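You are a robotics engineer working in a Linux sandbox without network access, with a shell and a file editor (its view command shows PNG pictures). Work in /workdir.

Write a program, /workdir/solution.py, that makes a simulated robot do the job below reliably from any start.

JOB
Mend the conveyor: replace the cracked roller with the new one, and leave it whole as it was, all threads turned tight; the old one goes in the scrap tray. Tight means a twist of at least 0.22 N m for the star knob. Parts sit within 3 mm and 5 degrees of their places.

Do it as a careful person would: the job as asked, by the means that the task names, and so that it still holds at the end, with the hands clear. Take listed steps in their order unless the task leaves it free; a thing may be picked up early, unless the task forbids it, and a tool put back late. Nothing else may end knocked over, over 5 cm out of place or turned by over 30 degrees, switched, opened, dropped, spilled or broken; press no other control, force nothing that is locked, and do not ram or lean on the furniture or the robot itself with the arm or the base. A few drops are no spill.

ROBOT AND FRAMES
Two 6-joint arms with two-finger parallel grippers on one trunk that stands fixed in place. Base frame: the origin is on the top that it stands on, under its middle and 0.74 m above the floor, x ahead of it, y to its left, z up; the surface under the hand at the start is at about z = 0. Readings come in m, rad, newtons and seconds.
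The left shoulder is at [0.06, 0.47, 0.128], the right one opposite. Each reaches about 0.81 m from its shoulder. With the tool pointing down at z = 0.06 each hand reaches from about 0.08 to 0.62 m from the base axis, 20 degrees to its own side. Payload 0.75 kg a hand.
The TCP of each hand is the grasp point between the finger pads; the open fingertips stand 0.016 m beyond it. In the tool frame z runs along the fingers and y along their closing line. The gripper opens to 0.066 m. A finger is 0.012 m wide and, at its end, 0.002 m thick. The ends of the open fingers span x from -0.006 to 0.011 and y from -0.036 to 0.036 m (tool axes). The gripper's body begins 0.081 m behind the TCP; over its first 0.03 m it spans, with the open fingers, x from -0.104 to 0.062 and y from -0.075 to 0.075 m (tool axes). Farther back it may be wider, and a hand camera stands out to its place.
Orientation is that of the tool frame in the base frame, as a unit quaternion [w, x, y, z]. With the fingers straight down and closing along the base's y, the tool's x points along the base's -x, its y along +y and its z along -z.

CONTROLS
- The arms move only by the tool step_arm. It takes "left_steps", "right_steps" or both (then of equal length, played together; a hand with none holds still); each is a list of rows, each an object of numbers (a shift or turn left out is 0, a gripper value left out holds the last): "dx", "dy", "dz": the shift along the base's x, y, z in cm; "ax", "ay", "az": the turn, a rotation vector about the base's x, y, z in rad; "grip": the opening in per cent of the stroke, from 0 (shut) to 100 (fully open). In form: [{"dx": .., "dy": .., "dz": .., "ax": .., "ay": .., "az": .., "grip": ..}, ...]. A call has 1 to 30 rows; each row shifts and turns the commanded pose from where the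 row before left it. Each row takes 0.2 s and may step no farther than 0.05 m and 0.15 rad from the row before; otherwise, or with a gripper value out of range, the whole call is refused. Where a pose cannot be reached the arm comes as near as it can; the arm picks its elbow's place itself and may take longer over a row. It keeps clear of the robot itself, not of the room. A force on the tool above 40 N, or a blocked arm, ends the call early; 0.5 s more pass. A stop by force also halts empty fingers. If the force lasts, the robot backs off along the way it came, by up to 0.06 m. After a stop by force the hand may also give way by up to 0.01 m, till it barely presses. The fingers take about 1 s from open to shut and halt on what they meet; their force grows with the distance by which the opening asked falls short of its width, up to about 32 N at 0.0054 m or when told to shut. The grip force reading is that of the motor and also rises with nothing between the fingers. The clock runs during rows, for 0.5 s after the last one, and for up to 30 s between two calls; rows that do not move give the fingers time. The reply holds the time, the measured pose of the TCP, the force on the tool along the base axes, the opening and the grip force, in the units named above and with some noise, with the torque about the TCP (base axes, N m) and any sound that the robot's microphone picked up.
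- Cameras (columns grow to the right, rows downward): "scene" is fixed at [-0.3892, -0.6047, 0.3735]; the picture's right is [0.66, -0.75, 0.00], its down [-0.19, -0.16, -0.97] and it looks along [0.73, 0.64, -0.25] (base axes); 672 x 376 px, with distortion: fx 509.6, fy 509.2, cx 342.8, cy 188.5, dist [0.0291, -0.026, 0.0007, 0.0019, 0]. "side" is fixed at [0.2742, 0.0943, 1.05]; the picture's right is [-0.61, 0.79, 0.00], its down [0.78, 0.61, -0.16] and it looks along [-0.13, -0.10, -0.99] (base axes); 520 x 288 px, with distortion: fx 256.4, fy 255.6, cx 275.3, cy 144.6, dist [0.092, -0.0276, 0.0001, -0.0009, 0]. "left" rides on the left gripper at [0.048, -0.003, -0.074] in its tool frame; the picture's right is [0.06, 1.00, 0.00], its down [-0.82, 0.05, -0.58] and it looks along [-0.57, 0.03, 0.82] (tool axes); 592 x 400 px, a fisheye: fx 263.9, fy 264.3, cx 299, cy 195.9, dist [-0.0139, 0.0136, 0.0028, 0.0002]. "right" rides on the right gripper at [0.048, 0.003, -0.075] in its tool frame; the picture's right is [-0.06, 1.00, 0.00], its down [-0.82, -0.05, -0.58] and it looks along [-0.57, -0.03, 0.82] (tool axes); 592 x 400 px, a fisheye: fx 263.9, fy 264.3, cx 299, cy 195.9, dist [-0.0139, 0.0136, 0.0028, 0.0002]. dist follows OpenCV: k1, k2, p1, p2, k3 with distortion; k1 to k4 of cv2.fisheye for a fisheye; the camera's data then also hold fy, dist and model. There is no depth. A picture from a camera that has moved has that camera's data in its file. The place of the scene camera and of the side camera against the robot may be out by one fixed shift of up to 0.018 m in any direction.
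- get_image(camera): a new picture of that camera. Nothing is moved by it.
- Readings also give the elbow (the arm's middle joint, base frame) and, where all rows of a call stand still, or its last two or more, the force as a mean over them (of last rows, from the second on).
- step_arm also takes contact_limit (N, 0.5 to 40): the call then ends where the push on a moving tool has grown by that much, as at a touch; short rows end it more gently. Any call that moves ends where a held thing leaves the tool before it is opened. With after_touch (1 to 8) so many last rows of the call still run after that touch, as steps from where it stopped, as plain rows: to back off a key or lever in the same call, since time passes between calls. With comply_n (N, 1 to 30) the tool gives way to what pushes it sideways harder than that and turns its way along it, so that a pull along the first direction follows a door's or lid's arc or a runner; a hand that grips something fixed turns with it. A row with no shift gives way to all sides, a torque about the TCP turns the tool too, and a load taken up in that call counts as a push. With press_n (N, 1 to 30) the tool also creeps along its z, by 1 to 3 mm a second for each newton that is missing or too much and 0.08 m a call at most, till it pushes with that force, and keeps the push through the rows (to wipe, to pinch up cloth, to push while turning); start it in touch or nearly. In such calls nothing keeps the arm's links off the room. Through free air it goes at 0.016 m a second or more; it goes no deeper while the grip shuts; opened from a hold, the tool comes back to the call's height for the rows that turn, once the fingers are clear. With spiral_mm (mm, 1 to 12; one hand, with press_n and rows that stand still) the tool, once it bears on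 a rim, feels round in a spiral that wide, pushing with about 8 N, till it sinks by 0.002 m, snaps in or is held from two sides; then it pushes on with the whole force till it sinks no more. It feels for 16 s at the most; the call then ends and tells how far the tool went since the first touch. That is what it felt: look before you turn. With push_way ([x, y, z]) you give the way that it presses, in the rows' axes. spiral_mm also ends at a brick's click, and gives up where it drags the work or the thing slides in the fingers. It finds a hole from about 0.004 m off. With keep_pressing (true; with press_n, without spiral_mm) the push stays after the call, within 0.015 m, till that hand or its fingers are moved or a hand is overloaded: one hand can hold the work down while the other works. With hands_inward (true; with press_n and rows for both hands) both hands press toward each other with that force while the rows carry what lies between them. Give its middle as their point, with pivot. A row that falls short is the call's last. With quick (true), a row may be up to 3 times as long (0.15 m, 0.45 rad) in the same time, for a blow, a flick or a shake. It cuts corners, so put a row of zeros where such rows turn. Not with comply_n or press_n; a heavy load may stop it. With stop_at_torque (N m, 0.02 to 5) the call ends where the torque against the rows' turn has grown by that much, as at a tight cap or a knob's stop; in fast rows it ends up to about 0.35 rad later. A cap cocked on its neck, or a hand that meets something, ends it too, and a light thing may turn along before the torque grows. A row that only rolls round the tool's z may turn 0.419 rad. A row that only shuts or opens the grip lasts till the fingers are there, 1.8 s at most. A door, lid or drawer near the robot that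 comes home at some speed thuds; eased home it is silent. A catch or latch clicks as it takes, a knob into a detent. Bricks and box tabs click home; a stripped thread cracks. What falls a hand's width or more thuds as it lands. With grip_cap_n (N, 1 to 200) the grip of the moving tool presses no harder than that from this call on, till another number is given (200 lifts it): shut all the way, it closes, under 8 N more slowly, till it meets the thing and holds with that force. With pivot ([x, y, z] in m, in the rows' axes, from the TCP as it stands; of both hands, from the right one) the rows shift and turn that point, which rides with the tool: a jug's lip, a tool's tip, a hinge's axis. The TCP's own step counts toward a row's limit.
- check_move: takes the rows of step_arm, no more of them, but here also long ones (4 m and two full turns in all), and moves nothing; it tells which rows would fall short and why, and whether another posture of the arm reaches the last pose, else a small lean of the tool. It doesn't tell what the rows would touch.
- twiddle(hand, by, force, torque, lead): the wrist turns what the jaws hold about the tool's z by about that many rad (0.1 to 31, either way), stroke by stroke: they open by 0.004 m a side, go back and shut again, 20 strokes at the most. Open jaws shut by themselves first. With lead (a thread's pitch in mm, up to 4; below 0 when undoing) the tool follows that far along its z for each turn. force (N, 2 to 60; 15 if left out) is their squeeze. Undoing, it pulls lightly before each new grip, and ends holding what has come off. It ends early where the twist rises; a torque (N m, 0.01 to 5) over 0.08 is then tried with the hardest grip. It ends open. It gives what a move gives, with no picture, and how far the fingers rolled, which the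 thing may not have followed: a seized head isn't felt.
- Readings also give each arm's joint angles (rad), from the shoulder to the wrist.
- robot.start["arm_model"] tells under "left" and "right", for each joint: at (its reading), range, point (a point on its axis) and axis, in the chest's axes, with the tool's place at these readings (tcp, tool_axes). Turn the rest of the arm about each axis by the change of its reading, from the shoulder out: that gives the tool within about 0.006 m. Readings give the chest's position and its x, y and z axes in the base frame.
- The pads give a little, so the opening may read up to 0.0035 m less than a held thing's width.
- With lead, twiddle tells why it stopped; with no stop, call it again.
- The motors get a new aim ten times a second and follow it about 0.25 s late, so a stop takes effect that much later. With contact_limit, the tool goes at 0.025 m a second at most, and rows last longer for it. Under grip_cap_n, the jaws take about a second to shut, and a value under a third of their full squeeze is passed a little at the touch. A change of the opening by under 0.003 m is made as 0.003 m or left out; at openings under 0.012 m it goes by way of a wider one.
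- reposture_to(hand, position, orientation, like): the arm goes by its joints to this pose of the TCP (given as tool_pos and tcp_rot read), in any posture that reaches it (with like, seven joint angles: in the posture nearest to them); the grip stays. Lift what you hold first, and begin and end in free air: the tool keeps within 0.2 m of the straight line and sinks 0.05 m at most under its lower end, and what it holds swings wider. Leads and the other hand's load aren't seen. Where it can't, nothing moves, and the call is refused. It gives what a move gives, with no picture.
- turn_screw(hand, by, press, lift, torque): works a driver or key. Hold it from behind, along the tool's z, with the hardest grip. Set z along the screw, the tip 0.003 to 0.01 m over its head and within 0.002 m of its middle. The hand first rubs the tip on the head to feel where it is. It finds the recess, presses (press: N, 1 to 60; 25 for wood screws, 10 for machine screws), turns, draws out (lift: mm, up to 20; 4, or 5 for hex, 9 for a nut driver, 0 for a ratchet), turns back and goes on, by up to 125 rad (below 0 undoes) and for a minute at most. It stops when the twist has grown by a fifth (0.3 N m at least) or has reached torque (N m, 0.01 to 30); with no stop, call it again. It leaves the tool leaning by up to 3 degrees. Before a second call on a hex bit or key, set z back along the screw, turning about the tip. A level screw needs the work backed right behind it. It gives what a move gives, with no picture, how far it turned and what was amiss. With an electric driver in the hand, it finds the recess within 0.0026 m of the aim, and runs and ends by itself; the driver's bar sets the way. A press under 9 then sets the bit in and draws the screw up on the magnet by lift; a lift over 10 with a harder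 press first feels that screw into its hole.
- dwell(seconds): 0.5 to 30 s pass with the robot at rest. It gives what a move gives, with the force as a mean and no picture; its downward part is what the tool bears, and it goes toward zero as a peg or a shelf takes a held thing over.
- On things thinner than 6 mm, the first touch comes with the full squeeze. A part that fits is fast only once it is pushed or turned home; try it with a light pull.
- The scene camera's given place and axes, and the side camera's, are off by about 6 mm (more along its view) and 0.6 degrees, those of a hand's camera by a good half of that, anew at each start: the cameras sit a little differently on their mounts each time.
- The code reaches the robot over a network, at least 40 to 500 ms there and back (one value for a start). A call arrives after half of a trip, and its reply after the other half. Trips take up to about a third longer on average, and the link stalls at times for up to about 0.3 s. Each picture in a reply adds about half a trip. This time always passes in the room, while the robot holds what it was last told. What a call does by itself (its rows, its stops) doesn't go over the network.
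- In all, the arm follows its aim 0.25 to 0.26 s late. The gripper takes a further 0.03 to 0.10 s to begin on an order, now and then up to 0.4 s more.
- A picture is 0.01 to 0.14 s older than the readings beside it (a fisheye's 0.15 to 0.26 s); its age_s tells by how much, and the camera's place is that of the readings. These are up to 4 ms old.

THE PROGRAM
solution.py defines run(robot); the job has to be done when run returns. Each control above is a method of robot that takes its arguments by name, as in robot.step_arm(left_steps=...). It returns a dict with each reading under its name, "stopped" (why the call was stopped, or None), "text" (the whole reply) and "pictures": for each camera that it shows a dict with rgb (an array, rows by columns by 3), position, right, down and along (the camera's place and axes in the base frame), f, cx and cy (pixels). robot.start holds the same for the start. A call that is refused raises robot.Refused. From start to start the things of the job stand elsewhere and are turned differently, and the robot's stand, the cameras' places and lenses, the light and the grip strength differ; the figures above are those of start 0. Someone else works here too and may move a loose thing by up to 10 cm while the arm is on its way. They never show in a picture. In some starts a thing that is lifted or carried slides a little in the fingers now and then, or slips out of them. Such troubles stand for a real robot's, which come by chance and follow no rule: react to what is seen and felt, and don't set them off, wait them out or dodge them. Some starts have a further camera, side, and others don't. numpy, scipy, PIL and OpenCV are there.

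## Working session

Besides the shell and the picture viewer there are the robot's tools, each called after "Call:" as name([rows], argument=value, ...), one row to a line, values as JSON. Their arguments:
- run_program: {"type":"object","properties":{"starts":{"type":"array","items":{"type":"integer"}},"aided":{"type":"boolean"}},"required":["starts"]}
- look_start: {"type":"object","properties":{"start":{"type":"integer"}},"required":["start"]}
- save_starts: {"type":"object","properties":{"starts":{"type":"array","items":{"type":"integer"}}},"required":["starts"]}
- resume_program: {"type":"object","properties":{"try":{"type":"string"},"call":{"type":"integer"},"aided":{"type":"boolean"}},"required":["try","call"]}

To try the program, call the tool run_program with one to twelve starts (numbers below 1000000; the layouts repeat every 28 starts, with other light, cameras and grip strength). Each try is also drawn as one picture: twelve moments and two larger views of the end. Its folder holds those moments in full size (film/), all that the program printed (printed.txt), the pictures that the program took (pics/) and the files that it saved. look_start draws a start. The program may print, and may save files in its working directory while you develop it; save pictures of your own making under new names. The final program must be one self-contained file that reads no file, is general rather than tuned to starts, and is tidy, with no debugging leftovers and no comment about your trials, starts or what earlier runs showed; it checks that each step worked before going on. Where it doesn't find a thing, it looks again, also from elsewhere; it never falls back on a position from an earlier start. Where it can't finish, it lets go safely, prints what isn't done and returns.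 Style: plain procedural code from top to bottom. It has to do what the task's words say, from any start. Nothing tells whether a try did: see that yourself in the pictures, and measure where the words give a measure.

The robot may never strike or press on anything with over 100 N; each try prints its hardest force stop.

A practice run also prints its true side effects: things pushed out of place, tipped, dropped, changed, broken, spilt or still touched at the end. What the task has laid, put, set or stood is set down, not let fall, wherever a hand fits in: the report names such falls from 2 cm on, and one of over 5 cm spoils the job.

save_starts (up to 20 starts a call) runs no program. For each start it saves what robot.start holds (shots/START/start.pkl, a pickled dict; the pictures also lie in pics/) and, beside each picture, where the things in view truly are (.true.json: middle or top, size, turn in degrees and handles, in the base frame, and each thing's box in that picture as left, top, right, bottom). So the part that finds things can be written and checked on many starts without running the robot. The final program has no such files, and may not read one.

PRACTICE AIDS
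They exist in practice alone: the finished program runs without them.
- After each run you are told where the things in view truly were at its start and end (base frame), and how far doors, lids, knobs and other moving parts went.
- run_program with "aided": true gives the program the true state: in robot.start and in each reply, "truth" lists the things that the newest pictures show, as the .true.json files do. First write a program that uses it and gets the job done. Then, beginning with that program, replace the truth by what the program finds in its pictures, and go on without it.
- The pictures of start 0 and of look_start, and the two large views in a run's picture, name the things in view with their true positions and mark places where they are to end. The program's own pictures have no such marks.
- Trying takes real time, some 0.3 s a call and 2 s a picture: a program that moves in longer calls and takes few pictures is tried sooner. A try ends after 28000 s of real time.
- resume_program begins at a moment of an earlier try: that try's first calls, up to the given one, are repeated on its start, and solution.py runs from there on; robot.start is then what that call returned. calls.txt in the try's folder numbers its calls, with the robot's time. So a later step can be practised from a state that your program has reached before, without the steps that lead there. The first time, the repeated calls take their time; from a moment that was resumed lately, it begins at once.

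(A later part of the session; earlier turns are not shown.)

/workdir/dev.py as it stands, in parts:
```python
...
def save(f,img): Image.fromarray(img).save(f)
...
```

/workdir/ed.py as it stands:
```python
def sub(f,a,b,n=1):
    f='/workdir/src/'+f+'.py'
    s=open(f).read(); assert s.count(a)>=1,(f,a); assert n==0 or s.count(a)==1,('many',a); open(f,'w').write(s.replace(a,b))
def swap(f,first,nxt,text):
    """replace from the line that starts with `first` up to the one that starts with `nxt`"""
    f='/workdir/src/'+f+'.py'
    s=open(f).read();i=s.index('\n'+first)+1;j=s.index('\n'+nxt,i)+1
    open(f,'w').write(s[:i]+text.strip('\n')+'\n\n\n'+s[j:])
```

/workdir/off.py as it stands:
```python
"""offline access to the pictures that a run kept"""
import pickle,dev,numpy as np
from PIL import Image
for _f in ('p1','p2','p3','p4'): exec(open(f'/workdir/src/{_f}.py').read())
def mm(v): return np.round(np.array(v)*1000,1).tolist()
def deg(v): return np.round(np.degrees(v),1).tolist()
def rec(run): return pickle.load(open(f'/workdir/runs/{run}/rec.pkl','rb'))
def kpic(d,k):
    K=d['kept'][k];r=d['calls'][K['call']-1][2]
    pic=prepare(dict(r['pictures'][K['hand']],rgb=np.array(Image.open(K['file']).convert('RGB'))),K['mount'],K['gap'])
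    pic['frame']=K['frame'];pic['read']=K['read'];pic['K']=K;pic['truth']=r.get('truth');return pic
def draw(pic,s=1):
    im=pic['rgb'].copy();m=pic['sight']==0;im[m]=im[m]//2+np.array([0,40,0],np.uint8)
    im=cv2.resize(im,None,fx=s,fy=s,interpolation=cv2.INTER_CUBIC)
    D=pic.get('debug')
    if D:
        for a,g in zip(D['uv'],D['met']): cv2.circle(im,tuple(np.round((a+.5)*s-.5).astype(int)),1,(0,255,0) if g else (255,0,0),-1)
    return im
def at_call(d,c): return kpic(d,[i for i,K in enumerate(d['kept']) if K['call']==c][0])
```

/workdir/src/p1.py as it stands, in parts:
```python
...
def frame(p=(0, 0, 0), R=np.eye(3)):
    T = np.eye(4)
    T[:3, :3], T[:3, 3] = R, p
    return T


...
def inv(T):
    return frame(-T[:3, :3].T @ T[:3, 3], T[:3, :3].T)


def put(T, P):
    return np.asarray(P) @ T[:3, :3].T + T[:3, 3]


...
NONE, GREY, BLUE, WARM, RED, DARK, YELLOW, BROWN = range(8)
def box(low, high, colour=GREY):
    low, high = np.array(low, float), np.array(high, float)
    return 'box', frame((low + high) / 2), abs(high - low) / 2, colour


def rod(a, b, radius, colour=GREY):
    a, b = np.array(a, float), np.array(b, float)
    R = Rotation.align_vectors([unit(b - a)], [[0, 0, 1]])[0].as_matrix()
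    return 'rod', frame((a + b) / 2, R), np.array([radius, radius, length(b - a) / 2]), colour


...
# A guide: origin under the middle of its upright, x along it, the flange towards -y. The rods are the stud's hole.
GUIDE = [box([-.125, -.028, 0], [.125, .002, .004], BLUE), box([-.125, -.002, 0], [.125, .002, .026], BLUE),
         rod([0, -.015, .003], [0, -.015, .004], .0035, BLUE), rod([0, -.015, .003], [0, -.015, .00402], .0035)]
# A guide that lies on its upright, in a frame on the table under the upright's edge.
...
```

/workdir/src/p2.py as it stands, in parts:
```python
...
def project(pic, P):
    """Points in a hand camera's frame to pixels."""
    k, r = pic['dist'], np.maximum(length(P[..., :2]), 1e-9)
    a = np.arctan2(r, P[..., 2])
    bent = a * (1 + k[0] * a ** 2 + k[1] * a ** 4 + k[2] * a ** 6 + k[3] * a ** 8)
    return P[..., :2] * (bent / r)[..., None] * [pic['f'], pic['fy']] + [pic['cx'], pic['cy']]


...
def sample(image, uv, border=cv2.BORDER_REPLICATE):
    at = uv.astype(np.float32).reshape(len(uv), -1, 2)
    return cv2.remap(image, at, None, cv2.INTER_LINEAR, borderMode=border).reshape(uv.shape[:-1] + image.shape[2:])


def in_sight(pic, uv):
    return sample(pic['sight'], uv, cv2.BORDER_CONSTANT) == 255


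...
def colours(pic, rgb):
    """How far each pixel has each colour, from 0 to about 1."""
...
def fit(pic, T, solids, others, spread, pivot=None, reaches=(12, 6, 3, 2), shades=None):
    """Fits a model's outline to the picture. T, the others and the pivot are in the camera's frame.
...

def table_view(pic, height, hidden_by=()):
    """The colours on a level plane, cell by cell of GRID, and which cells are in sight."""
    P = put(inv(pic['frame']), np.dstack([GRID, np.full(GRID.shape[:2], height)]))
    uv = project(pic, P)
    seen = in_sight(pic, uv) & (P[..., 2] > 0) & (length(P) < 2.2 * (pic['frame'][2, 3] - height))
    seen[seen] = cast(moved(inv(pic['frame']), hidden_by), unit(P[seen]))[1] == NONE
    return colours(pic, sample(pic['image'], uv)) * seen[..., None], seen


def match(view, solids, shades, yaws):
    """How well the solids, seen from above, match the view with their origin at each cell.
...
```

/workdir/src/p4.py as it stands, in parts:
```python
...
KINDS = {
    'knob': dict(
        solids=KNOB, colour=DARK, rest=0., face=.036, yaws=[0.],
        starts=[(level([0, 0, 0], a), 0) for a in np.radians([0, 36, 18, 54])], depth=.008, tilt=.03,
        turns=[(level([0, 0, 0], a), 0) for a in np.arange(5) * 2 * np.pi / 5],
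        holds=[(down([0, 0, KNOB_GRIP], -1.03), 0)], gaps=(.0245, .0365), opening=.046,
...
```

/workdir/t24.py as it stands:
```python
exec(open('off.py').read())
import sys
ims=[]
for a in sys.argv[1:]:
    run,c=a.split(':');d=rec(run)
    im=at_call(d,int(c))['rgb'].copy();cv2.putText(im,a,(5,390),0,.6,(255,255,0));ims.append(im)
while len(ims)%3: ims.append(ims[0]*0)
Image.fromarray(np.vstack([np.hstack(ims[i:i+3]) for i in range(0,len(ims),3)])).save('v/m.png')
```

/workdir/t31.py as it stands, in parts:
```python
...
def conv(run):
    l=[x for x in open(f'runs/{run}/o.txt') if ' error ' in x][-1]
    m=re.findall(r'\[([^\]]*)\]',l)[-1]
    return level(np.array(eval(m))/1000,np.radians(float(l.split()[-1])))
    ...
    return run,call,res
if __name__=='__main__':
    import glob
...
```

```bash
cd /workdir && grep -E "locate|error|mount" runs/034_start167/o.txt | cut -c1-150 | head -30; grep -E "locate|error|held far guide|home far" runs/032_start167/o.txt | cut -c1-150 | tail -22;  python3 t24.py 034_start167:293 034_start167:307 034_start167:371 
```

```text
0 0.0 mount left [51.5, -3.0, -76.9]
0 0.0 mount right [51.5, 3.2, -73.5]
20 25.4 error left [-0.0, 0.1, 0.7] [0.1, -2.1, 4.7] [232.9, -119.3, -0.0] 0.7
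20 25.4 error right [0.0, -0.1, 3.9] [1.3, 3.2, -2.1] [232.9, -119.3, -0.0] 0.7
23 47.7 locate right 393 0.87 [-1.3, 1.0, 1.8] [2.0, 3.1, -3.9] at [73.7, -0.8, 141.1] roll -0.6
82 160.0 locate right 383 0.87 [-1.0, -1.0, 1.5] [2.0, 3.1, -4.2] at [57.0, -14.5, 121.6] roll 2.5
99 183.4 locate right 153 0.96 [2.5, 4.0, 2.7] [3.0, 2.5, -4.1] at [76.8, -200.8, 174.9] roll 0.5
119 213.4 locate right 131 0.68 [1.3, 3.5, 1.7] [2.7, 2.5, -3.9] at [74.6, -156.4, 172.1] roll 0.6
185 350.3 locate right 202 0.9 [-4.6, -7.7, 0.9] [-0.7, 3.2, -3.9] at [-221.8, -117.4, 168.7] roll 1.7
188 357.0 locate right 138 0.99 [-3.5, -6.9, 1.2] [-0.4, 3.4, -4.5] at [-200.4, -106.8, 113.6] roll 0.4
291 557.0 locate FAILED 68 0.27
291 557.0 locate right 236 0.9 [-0.1, 0.3, 2.3] [1.8, 3.3, -4.1] at [60.8, 18.6, 118.4] roll -0.6
293 558.7 locate right 192 0.93 [0.1, 0.0, 1.7] [1.9, 3.4, -4.4] at [58.6, 12.6, 101.1] roll -0.6
307 589.2 locate right 187 0.9 [0.3, -0.0, 1.3] [1.9, 3.5, -4.4] at [57.7, 11.0, 101.5] roll -0.6
317 615.7 locate right 196 0.91 [0.4, -0.1, 1.6] [1.9, 3.5, -4.4] at [56.3, 12.8, 102.5] roll -0.6
328 643.6 locate right 191 0.89 [0.2, -0.1, 1.7] [2.0, 3.5, -4.5] at [56.1, 12.1, 101.7] roll -0.6
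369 722.8 locate right 237 0.95 [-0.5, -0.1, 1.5] [2.0, 3.4, -4.2] at [55.2, 12.8, 117.1] roll -0.6
371 724.4 locate right 194 0.92 [0.1, -0.0, 1.7] [1.9, 3.5, -4.4] at [59.4, 12.7, 102.5] roll -0.6
383 753.2 locate right 199 0.92 [0.5, 0.6, 1.4] [2.0, 3.3, -4.6] at [57.0, 13.5, 101.1] roll -0.6
397 783.4 locate right 211 0.92 [0.2, -0.5, 1.8] [2.0, 3.5, -4.5] at [57.0, 12.2, 102.0] roll -0.6
412 814.7 locate right 192 0.91 [0.7, -0.1, 1.8] [2.0, 3.6, -4.4] at [56.4, 12.5, 100.1] roll -0.6
457 891.5 locate right 225 0.85 [-0.8, -0.4, 1.3] [2.1, 3.3, -4.2] at [53.1, 10.4, 116.5] roll -0.6
460 894.1 locate right 200 0.92 [0.3, -0.3, 1.3] [1.9, 3.5, -4.4] at [57.8, 12.3, 99.3] roll -0.6
474 925.5 locate right 180 0.9 [0.7, 0.1, 1.2] [1.9, 3.7, -4.3] at [58.7, 12.6, 98.6] roll -0.6
488 956.1 locate right 182 0.91 [0.8, 0.0, 1.4] [1.8, 3.8, -4.4] at [58.1, 11.9, 98.0] roll -0.6
503 980.2 locate right 186 0.91 [0.5, 0.2, 1.3] [2.0, 3.7, -4.4] at [56.5, 11.3, 99.6] roll -0.6
549 1064.6 locate right 238 0.94 [-0.4, -0.3, 1.5] [2.0, 3.4, -4.1] at [56.0, 13.6, 118.7] roll -0.6
552 1067.2 locate right 196 0.93 [0.0, -0.1, 1.3] [1.9, 3.5, -4.3] at [58.6, 12.0, 102.1] roll -0.6
565 1096.9 locate right 189 0.9 [0.0, -0.2, 1.5] [1.9, 3.5, -4.4] at [56.6, 12.9, 101.3] roll -0.6
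576 1124.2 locate right 209 0.92 [0.6, 0.0, 1.5] [1.9, 3.6, -4.4] at [58.3, 12.8, 101.7] roll -0.6
163 303.0 held far guide 177 0.98 [-0.3, -0.1, 0.1] [0.0, -0.5, 0.1] is [12.6, -0.1, 28.8]
179 326.9 locate left 173 0.76 [-2.7, -4.9, 4.7] [-1.6, -1.6, 4.6] at [-14.6, -17.0, 91.5] roll -1.3
316 527.0 locate right 181 0.83 [-0.3, -0.6, 1.3] [1.2, 3.3, -4.7] at [0.4, -30.6, 98.3] roll 1.1
318 528.6 locate right 161 0.96 [0.1, -0.3, 1.9] [1.1, 3.1, -4.8] at [2.0, -30.1, 80.7] roll 1.0
330 541.0 locate right 173 0.83 [-0.2, 0.1, 1.9] [1.2, 3.2, -4.6] at [2.8, -30.7, 99.2] roll 1.0
347 564.6 locate right 170 0.99 [-0.3, 1.3, 2.1] [1.5, 3.3, -4.1] at [57.4, 11.2, 117.5] roll -0.6
347 564.6 held far guide 171 0.94 [-0.9, -0.1, -1.1] [0.0, 0.4, 0.1] is [10.8, -0.1, 28.8]
349 566.1 locate right 145 0.97 [0.1, 0.9, 1.5] [1.5, 3.5, -4.3] at [58.0, 11.3, 103.9] roll -0.6
349 566.1 held far guide 174 0.95 [-1.0, 0.0, -0.0] [0.0, 0.3, 0.0] is [9.8, -0.1, 28.8]
355 573.1 home far guide 15.2 [1.0, 0.2, 15.2]
362 586.9 locate right 219 0.94 [-1.1, 0.8, 2.1] [1.8, 3.2, -4.1] at [52.8, 2.8, 128.7] roll -0.6
365 592.5 locate right 101 0.98 [-1.7, -7.0, 0.2] [1.2, 3.4, -4.9] at [-227.3, -68.4, 116.8] roll 0.1
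378 607.8 locate right 258 0.98 [-2.8, -2.7, 1.9] [1.4, 3.5, -4.3] at [-57.7, 16.7, 121.3] roll -0.4
380 609.4 locate right 218 0.92 [-1.9, -3.0, 1.6] [1.7, 3.7, -4.2] at [-55.3, 14.3, 104.6] roll -0.3
393 624.1 locate right 321 0.94 [-3.6, -2.6, 1.4] [1.0, 3.3, -4.0] at [-58.6, 17.2, 129.4] roll -0.3
408 647.5 locate right 338 0.84 [-1.2, 1.0, 1.6] [2.1, 3.2, -3.7] at [73.5, 4.2, 143.9] roll -0.7
410 649.8 locate right 322 0.85 [-1.1, 0.9, 1.0] [2.1, 3.1, -4.0] at [73.4, -1.7, 126.4] roll -0.6
416 657.8 home far knob 2.9 [-1.1, -2.1, 2.9]
461 756.1 locate right 407 0.86 [-1.4, 1.2, 1.7] [2.1, 3.1, -3.7] at [69.8, -0.2, 146.4] roll -0.7
476 776.2 locate right 424 0.97 [-2.9, -3.2, 1.0] [1.2, 3.4, -3.9] at [-73.0, -3.9, 143.7] roll -0.3
478 778.5 locate right 395 0.95 [-2.6, -2.9, 0.9] [1.2, 3.4, -4.0] at [-70.9, 2.8, 129.5] roll -0.3
532 881.5 locate right 450 0.97 [-2.4, -2.4, 1.5] [1.1, 3.6, -3.9] at [-72.6, 0.6, 146.9] roll -0.3
```

View /workdir/runs/034_start167/film.png

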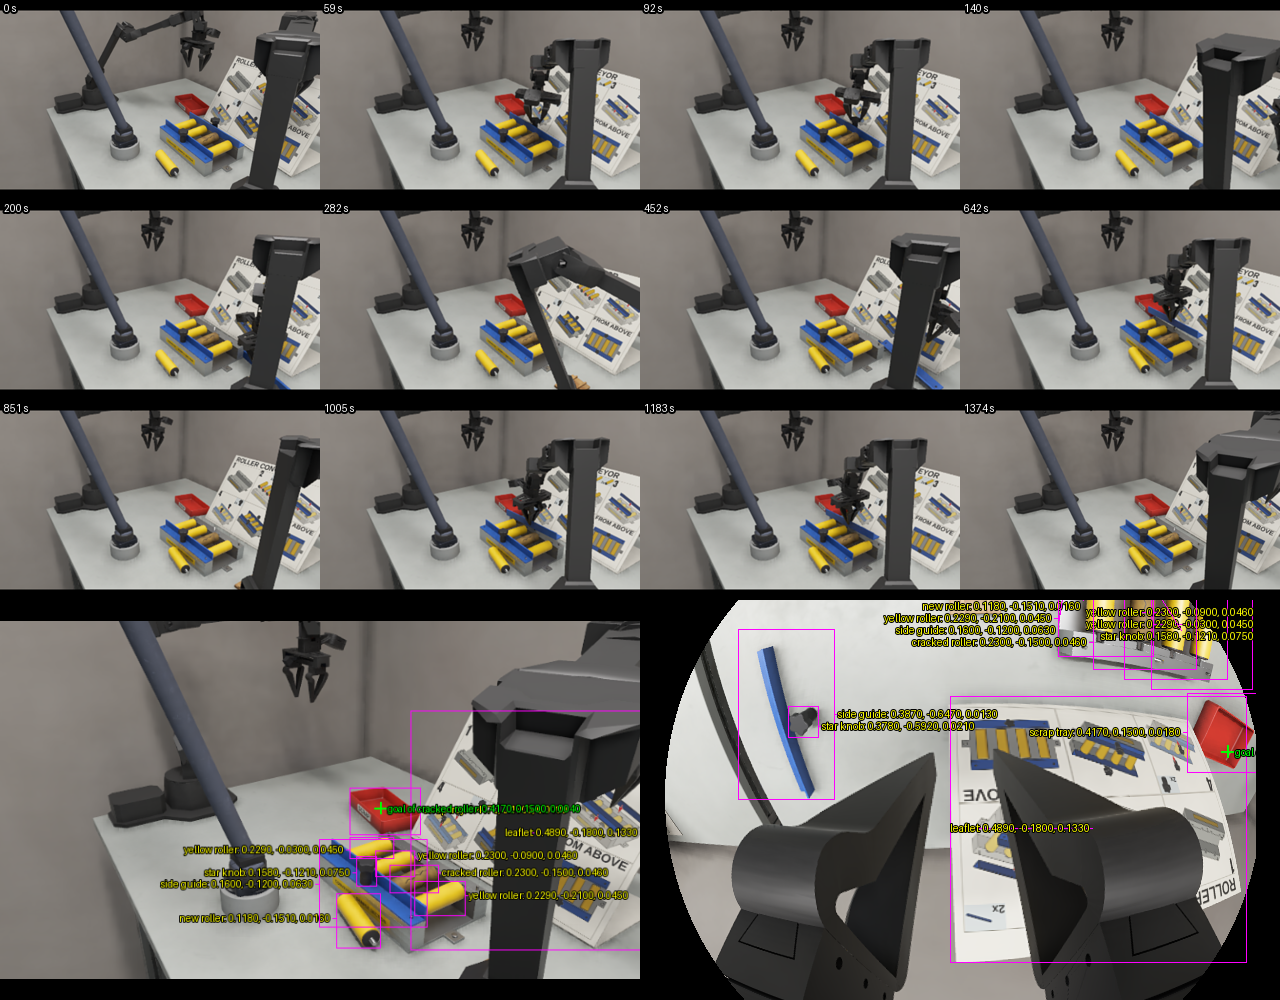

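```bash
cd /workdir && grep -hE "home (FELT )?(far|near) guide" runs/032_*/o.txt runs/028_*/o.txt runs/025_*/o.txt | awk '{v=($4=="FELT")?$7:$6; if ($4=="FELT" || v>3) print; else n++} END {print n, "straight"}'; grep -lE "home FELT (far|near) guide" runs/*/o.txt; awk '$1>=349 && $1<=362' runs/032_start167/o.txt | cut -c1-120; awk '$1>=293 && $1<=311' runs/034_start167/o.txt | cut -c1-120
cat > t32.py <<'E'
exec(open('off.py').read())
import sys
ims=[]
for a in sys.argv[1:]:
    run,c=a.split(':');d=rec(run)
    im=at_call(d,int(c))['rgb'][100:260,180:400];im=cv2.resize(np.clip(im*1.5,0,255).astype(np.uint8),None,fx=3,fy=3,interpolation=cv2.INTER_CUBIC);cv2.putText(im,a,(5,470),0,.6,(255,255,0));ims.append(im)
while len(ims)%3: ims.append(ims[0]*0)
Image.fromarray(np.vstack([np.hstack(ims[i:i+3]) for i in range(0,len(ims),3)])).save('v/m.png')
E
python3 t32.py 034_start167:293 034_start167:307 034_start167:371 032_start167:347 032_start167:349 032_start167:380
```

```text
278 481.8 home far guide 12.1 [0.6, -0.9, 12.1]
282 502.2 home FELT far guide 12.2 [-0.7, -3.5, 12.3]
292 515.8 home far guide 12.9 [0.6, -1.3, 12.9]
296 536.4 home FELT far guide 12.5 [-1.6, -2.5, 12.6]
306 547.9 home far guide 13.4 [-0.0, -0.7, 13.4]
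310 568.3 home FELT far guide 13.2 [-1.4, -1.0, 13.3]
321 581.5 home far guide 13.9 [0.7, -1.2, 13.9]
325 601.9 home FELT far guide 13.4 [-3.2, 1.1, 13.4]
277 429.3 home far guide 11.2 [0.1, -1.0, 11.3]
281 445.8 home FELT far guide 11.0 [9.6, 3.0, 11.1]
293 458.8 home far guide 11.2 [0.5, 0.4, 11.2]
297 478.7 home FELT far guide 10.7 [-0.6, -0.0, 10.7]
305 487.9 home far guide 12.2 [0.7, -0.5, 12.3]
309 507.9 home FELT far guide 11.7 [-3.2, -0.2, 11.8]
320 519.3 home far guide 12.0 [0.1, -0.8, 12.0]
324 539.2 home FELT far guide 11.8 [-3.3, -0.9, 11.8]
355 573.1 home far guide 15.2 [1.0, 0.2, 15.2]
358 582.5 home FELT far guide 0.6 [0.5, -4.7, 0.5]
315 526.5 home near guide 12.6 [-0.1, 0.3, 12.6]
318 531.9 home FELT near guide -0.5 [-0.5, -0.2, -0.5]
305 473.8 home near guide 12.8 [1.8, -0.5, 12.8]
308 483.0 home FELT near guide -1.4 [-1.0, -1.1, -1.5]
285 509.6 home far guide 5.7 [0.7, 1.0, 5.7]
288 514.1 home FELT far guide 0.1 [0.4, 1.1, 0.1]
308 537.1 home near guide 5.7 [-0.8, -0.0, 5.7]
311 542.9 home FELT near guide -0.2 [-0.8, -0.4, -0.2]
62 straight
runs/023_start59/o.txt
runs/023_start61/o.txt
runs/023_start80/o.txt
runs/025_start101/o.txt
runs/025_start103/o.txt
runs/025_start88/o.txt
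runs/028_start137/o.txt
runs/030_start16/o.txt
runs/030_start21/o.txt
runs/032_start146/o.txt
runs/032_start162/o.txt
runs/032_start167/o.txt
runs/034_start167/o.txt
349 566.1 locate right 145 0.97 [0.1, 0.9, 1.5] [1.5, 3.5, -4.3] at [58.0, 11.3, 103.9] roll -0.6
349 566.1 held far guide 174 0.95 [-1.0, 0.0, -0.0] [0.0, 0.3, 0.0] is [9.8, -0.1, 28.8]
353 570.5   settle [-0.2, -0.5, 0.3] [-0.1, -0.1, -0.1] 4
354 572.1   lower 16.7 [0.7, -0.4, 17.8] [-0.2  1.  -0.6]
355 573.1   lower 12.7 [0.9, 0.1, 15.2] [ 0.6 -2.2  6.8]
355 573.1 home far guide 15.2 [1.0, 0.2, 15.2]
356 580.5 STOP stopped in row 3 (right hand): it sank and bears again, or is held from two sides; the commanded pose is 
358 582.5   lower -3.5 [0.0, 0.2, 0.6] [-2.5 -6.3  4. ]
358 582.5 home FELT far guide 0.6 [0.5, -4.7, 0.5]
362 586.9 locate right 219 0.94 [-1.1, 0.8, 2.1] [1.8, 3.2, -4.1] at [52.8, 2.8, 128.7] roll -0.6
362 586.9 check far guide 0.89 [0.2, 0.8, -0.5] [-0.1, -0.4, -0.0]
362 586.9 ===== put_in near guide
362 586.9 choose 1 of 2 cost 0.0 room 39.8 stretch 314.2 lean [0.0, 0.0]
293 558.7 locate right 192 0.93 [0.1, 0.0, 1.7] [1.9, 3.4, -4.4] at [58.6, 12.6, 101.1] roll -0.6
293 558.7 held far guide 168 0.93 [-0.4, -0.0, -0.4] [0.0, 0.3, -0.0] is [11.9, -0.1, 26.8]
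298 564.1   settle [0.0, -0.8, 0.6] [-0.1, 0.0, -0.1] 4
299 565.5   lower 16.4 [-0.5, 0.4, 17.0] [ 1.   0.5 -0.2]
300 566.5   lower 12.4 [0.1, 1.4, 15.9] [-0.9  0.9  7.5]
300 566.5 home far guide 15.9 [0.1, 1.5, 15.8]
301 583.3 STOP  [3.6 3.3 9.2] -0.07
303 585.3   lower 11.8 [0.6, 0.8, 15.9] [-3.  -5.2  4.3]
304 586.5   lower 7.8 [1.0, 1.9, 15.3] [ 0.  -1.8 16.8]
304 586.5 home FELT far guide 15.3 [5.3, 3.5, 15.2]
306 589.2   settle [-0.5, 0.5, 0.1] [-0.0, 0.1, 0.1] 1
307 589.2 locate right 187 0.9 [0.3, -0.0, 1.3] [1.9, 3.5, -4.4] at [57.7, 11.0, 101.5] roll -0.6
307 589.2 held far guide 165 0.9 [0.9, 0.1, -0.5] [0.0, 1.5, 0.2] is [12.7, -0.0, 26.3]
308 590.5   settle [-0.1, 0.2, -0.1] [-0.1, 0.2, -0.2] 1
309 592.0   lower 17.1 [-0.3, -0.1, 17.6] [ 0.   0.3 -0.3]
310 592.9   lower 13.1 [0.7, 1.3, 15.5] [0.3 0.5 6.2]
310 592.9 home far guide 15.5 [0.9, 1.3, 15.5]
311 609.7 STOP  [-3.1 -4.3  2.5] -0.02
```

View /workdir/v/m.png

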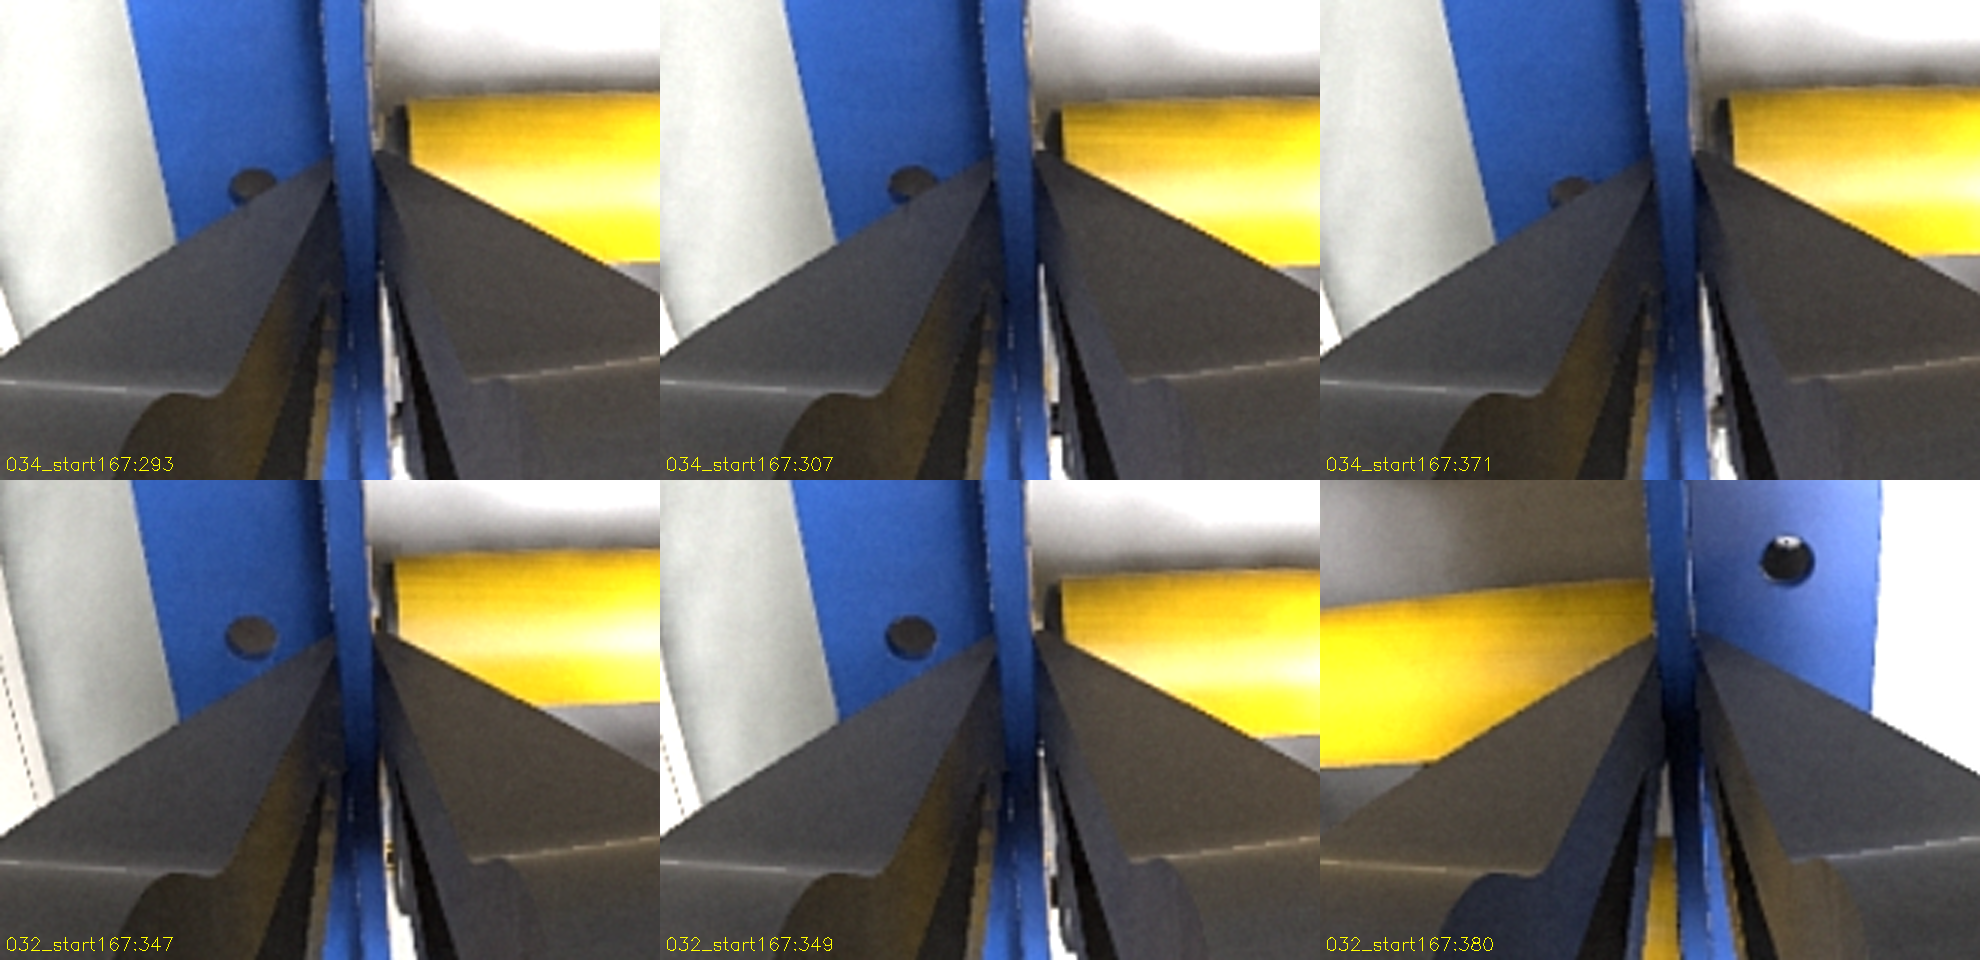

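```bash
cd /workdir && python3 - <<'E'
from ed import *
sub('p2',"""def table_view(""",'''def hole_along(pic, T):
    """How far along a guide at this pose in the camera's frame its stud's hole is seen; None if it is not."""
    places, angles = np.arange(-.07, .07, .0005), np.arange(16) * np.pi / 8
    ring, blue = np.column_stack([np.cos(angles), np.sin(angles), 0 * angles]), []
    for radius in (.002, .0055):
        uv = project(pic, put(T, HOLE + places[:, None, None] * [1, 0, 0] + radius * ring))
        seen = in_sight(pic, uv)
        blue.append((colours(pic, sample(pic['image'], uv))[..., BLUE] * seen).sum(1) / np.maximum(seen.sum(1), 1))
        blue[-1][seen.sum(1) < 4] = np.nan
    scores = np.nan_to_num(blue[1] - blue[0]) - 2 * abs(places)
    pic['hole'] = scores.max(), np.sort(scores[abs(places - places[scores.argmax()]) > .008])[-1]  # DEV
    return places[scores > scores.max() - .05].mean() if scores.max() > .4 else None


def table_view(''')
sub('p1',"""GUIDE = [box([-.125, -.028, 0], [.125, .002, .004], BLUE), box([-.125, -.002, 0], [.125, .002, .026], BLUE),
         rod([0, -.015, .003], [0, -.015, .004], .0035, BLUE), rod([0, -.015, .003], [0, -.015, .00402], .0035)]""",
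"""HOLE = np.array([0, -.015, .004])
GUIDE = [box([-.125, -.028, 0], [.125, .002, .004], BLUE), box([-.125, -.002, 0], [.125, .002, .026], BLUE),
         rod(HOLE - [0, 0, .001], HOLE, .0035, BLUE), rod(HOLE - [0, 0, .001], HOLE + [0, 0, .00002], .0035)]""")
E
cat > t33.py <<'E'
exec(open('off.py').read())
import sys,re,glob
from multiprocessing import Pool
def cases(run):
    out=[];nl=0;L=open(f'runs/{run}/o.txt').read().split('\n')
    for i,l in enumerate(L):
        m=re.match(r'(\d+) \S+ (held|look) (\w+) guide (.*)',l)
        if m:
            if m[2]=='look':
                back=.045 if any(' look ' in x for x in L[i-9:i]) else .085
                if float(m[4].split()[0])<.55: continue
            else: back=0
            nxt=next((x for x in L[i+1:i+16] if ' home ' in x),'')
            out.append((run,int(m[1]),m[3],back,l.split(' is ')[-1] if back==0 else m[4].split(']')[0]+']',' '.join(nxt.split()[5:6])))
    return out[:16]
def one(c):
    run,call,name,back,txt,home=c
    d=rec(run);pic=at_call(d,call);M=pic['K']['mount'];best=None
    for H,_ in KINDS['guide']['holds']:
        T0=inv(M)@frame([0,0,back])@inv(H)
        T,n,sh=fit(pic,T0,GUIDE,[],np.array([.004,.0003,.003,.003,.04,.01]) if back==0 else np.array([.004,.006,.003,.03,.03,.1]),put(inv(M),[.003,0,.01+back]),(12,6,3,2))
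        if best is None or n*sh>best[1]*best[2]: best=T,n,sh
    T=best[0];x=hole_along(pic,T)
    at=(M@T@frame([x or 0,0,0]))[:3,3]
    return run[:3]+run[9:],call,name,back,round(best[2],2),np.round(pic['hole'],2).tolist(),'x',None if x is None else mm(at[[0,2]]),'log',txt,home
if __name__=='__main__':
    cs=[]
    for pat in sys.argv[1:]:
        for r in sorted(glob.glob('runs/'+pat)): cs+=cases(r[5:])
    R=list(Pool(2).imap(one,cs));pickle.dump(R,open('v/hole.pkl','wb'))
E
time python3 t33.py '034*167' '032*' '028*' '025*' && python3 - <<'E'
import pickle,numpy as np
R=pickle.load(open('/workdir/v/hole.pkl','rb'))
for back in (0,.045,.085):
    S=[r for r in R if r[3]==back];F=[r for r in S if r[7]]
    print(back,len(S),'found',len(F),'score pct',np.percentile([r[5][0] for r in S],[0,5,25,50]).round(2),'second',np.percentile([r[5][1] for r in S],[50,90,100]).round(2))
print('not found');[print(*r) for r in R if not r[7]][:0]
print('differ')
for r in R:
    if r[3]==0 and r[7] and abs(eval(r[9])[0]-r[7][0])>1.5: print(*r)
E
```

```text
0 221 found 214 score pct [0.   0.71 0.96 1.  ] second [-0.02  0.02  0.12]
0.045 95 found 83 score pct [0.   0.18 0.78 0.97] second [-0.02  0.01  0.19]
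0.085 81 found 76 score pct [0.   0.39 0.71 0.92] second [-0.02  0.    0.24]
not found
034167 135 far 0 0.83 [-0.0, -0.02] x None log [0.8, -12.0, 12.2] 
034167 140 far 0 0.81 [0.14, -0.0] x None log [0.8, -12.0, 12.2] 
034167 145 far 0 0.83 [-0.0, -0.02] x None log [0.8, -12.0, 12.2] 
034167 150 far 0 0.84 [-0.0, -0.02] x None log [0.8, -12.0, 12.2] 
034167 157 far 0 0.81 [-0.0, -0.02] x None log [0.8, -12.0, 12.2] 
034167 162 far 0 0.81 [0.02, -0.0] x None log [0.8, -12.0, 12.2] 
034167 167 far 0 0.08 [-0.0, -0.02] x None log [0.8, -12.0, 12.2] 
034167 210 far 0.085 0.5 [-0.0, -0.02] x None log 1.0 [-1.7, -1.3, -0.0] 
034167 215 far 0.045 0.62 [-0.0, -0.02] x None log 0.99 [-0.6, 2.1, 0.1] 
032144 247 far 0.085 0.03 [0.26, 0.24] x None log 0.68 [22.4, -62.9, -0.1] 
032144 253 far 0.045 0.44 [0.19, 0.19] x None log 0.63 [-6.8, -60.9, 0.0] 
032144 259 far 0.045 0.44 [0.25, 0.18] x None log 0.62 [-6.5, -62.7, -0.1] 
032144 267 far 0.045 0.44 [0.25, 0.1] x None log 0.62 [-4.1, -59.1, -0.1] 
032144 273 far 0.045 0.42 [0.17, -0.0] x None log 0.6 [-2.5, -62.2, -0.1] 
032144 279 far 0.045 0.45 [0.29, 0.19] x None log 0.62 [-5.5, -58.7, -0.1] 
032144 287 far 0.045 0.44 [0.19, 0.08] x None log 0.63 [-6.0, -58.7, -0.1] 
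032144 293 far 0.045 0.42 [0.18, 0.11] x None log 0.61 [-2.6, -59.1, -0.1] 
032144 299 far 0.045 0.44 [0.15, 0.12] x None log 0.62 [-6.7, -59.2, -0.0] 
032152 264 far 0.045 0.61 [-0.0, -0.02] x None log 1.0 [0.1, 0.7, -0.1] 
032162 347 far 0.045 0.57 [0.12, -0.01] x None log 0.88 [0.5, -0.1, -0.1] 
032163 290 near 0.085 0.97 [0.39, -0.02] x None log 0.97 [-4.1, -2.7, -0.1] 
028122 345 near 0.085 0.97 [0.38, -0.02] x None log 0.97 [-0.1, 0.5, 0.1] 
028124 275 far 0.085 0.92 [0.38, -0.0] x None log 1.0 [-2.0, 2.5, -0.1] 
02587 249 far 0.045 0.87 [0.35, -0.01] x None log 0.87 [0.3, -3.7, -0.2] 
differ
034167 291 far 0 0.91 [0.98, -0.0] x [0.9, 27.2] log [12.2, -0.1, 27.3] 15.9
032146 272 far 0 0.89 [0.99, -0.02] x [11.6, 29.9] log [-2.6, 0.2, 32.2] 12.1
032146 285 far 0 0.86 [1.0, -0.02] x [12.0, 29.2] log [-1.5, 0.1, 31.6] 12.9
032146 299 far 0 0.93 [1.0, -0.02] x [12.1, 29.0] log [-0.2, 0.2, 31.2] 13.4
032146 313 far 0 0.95 [1.0, -0.02] x [12.5, 28.4] log [0.9, 0.1, 30.5] 13.9
032146 332 far 0 0.98 [1.0, -0.02] x [12.8, 31.4] log [1.9, 0.1, 33.0] 
032152 157 far 0 0.8 [1.0, -0.02] x [11.5, 29.3] log [-2.9, -0.0, 31.3] 
032156 136 near 0 0.95 [1.0, -0.02] x [15.9, 26.5] log [11.2, 0.1, 26.8] 
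032162 267 far 0 0.86 [1.0, -0.02] x [13.1, 27.6] log [-4.7, 0.5, 30.2] 11.2
032162 271 far 0 0.89 [1.0, -0.02] x [13.2, 27.7] log [-4.4, 0.6, 30.4] 11.2
032162 285 far 0 0.88 [1.0, -0.02] x [13.3, 27.3] log [-3.3, 0.7, 30.7] 11.2
032162 299 far 0 0.93 [1.0, -0.02] x [13.5, 27.1] log [-2.5, 0.6, 30.5] 12.2
032162 312 far 0 0.87 [1.0, -0.02] x [13.7, 26.7] log [-2.0, 0.7, 30.6] 12.0
032162 330 far 0 0.99 [1.0, -0.02] x [13.5, 27.4] log [-1.7, 0.7, 30.1] 
032167 347 far 0 0.93 [0.98, -0.0] x [5.3, 28.7] log [10.8, -0.1, 28.8] 15.2
032167 349 far 0 0.95 [0.91, -0.0] x [5.4, 28.6] log [9.8, -0.1, 28.8] 15.2
real	0m33.865s
user	1m2.880s
sys	0m2.643s
```

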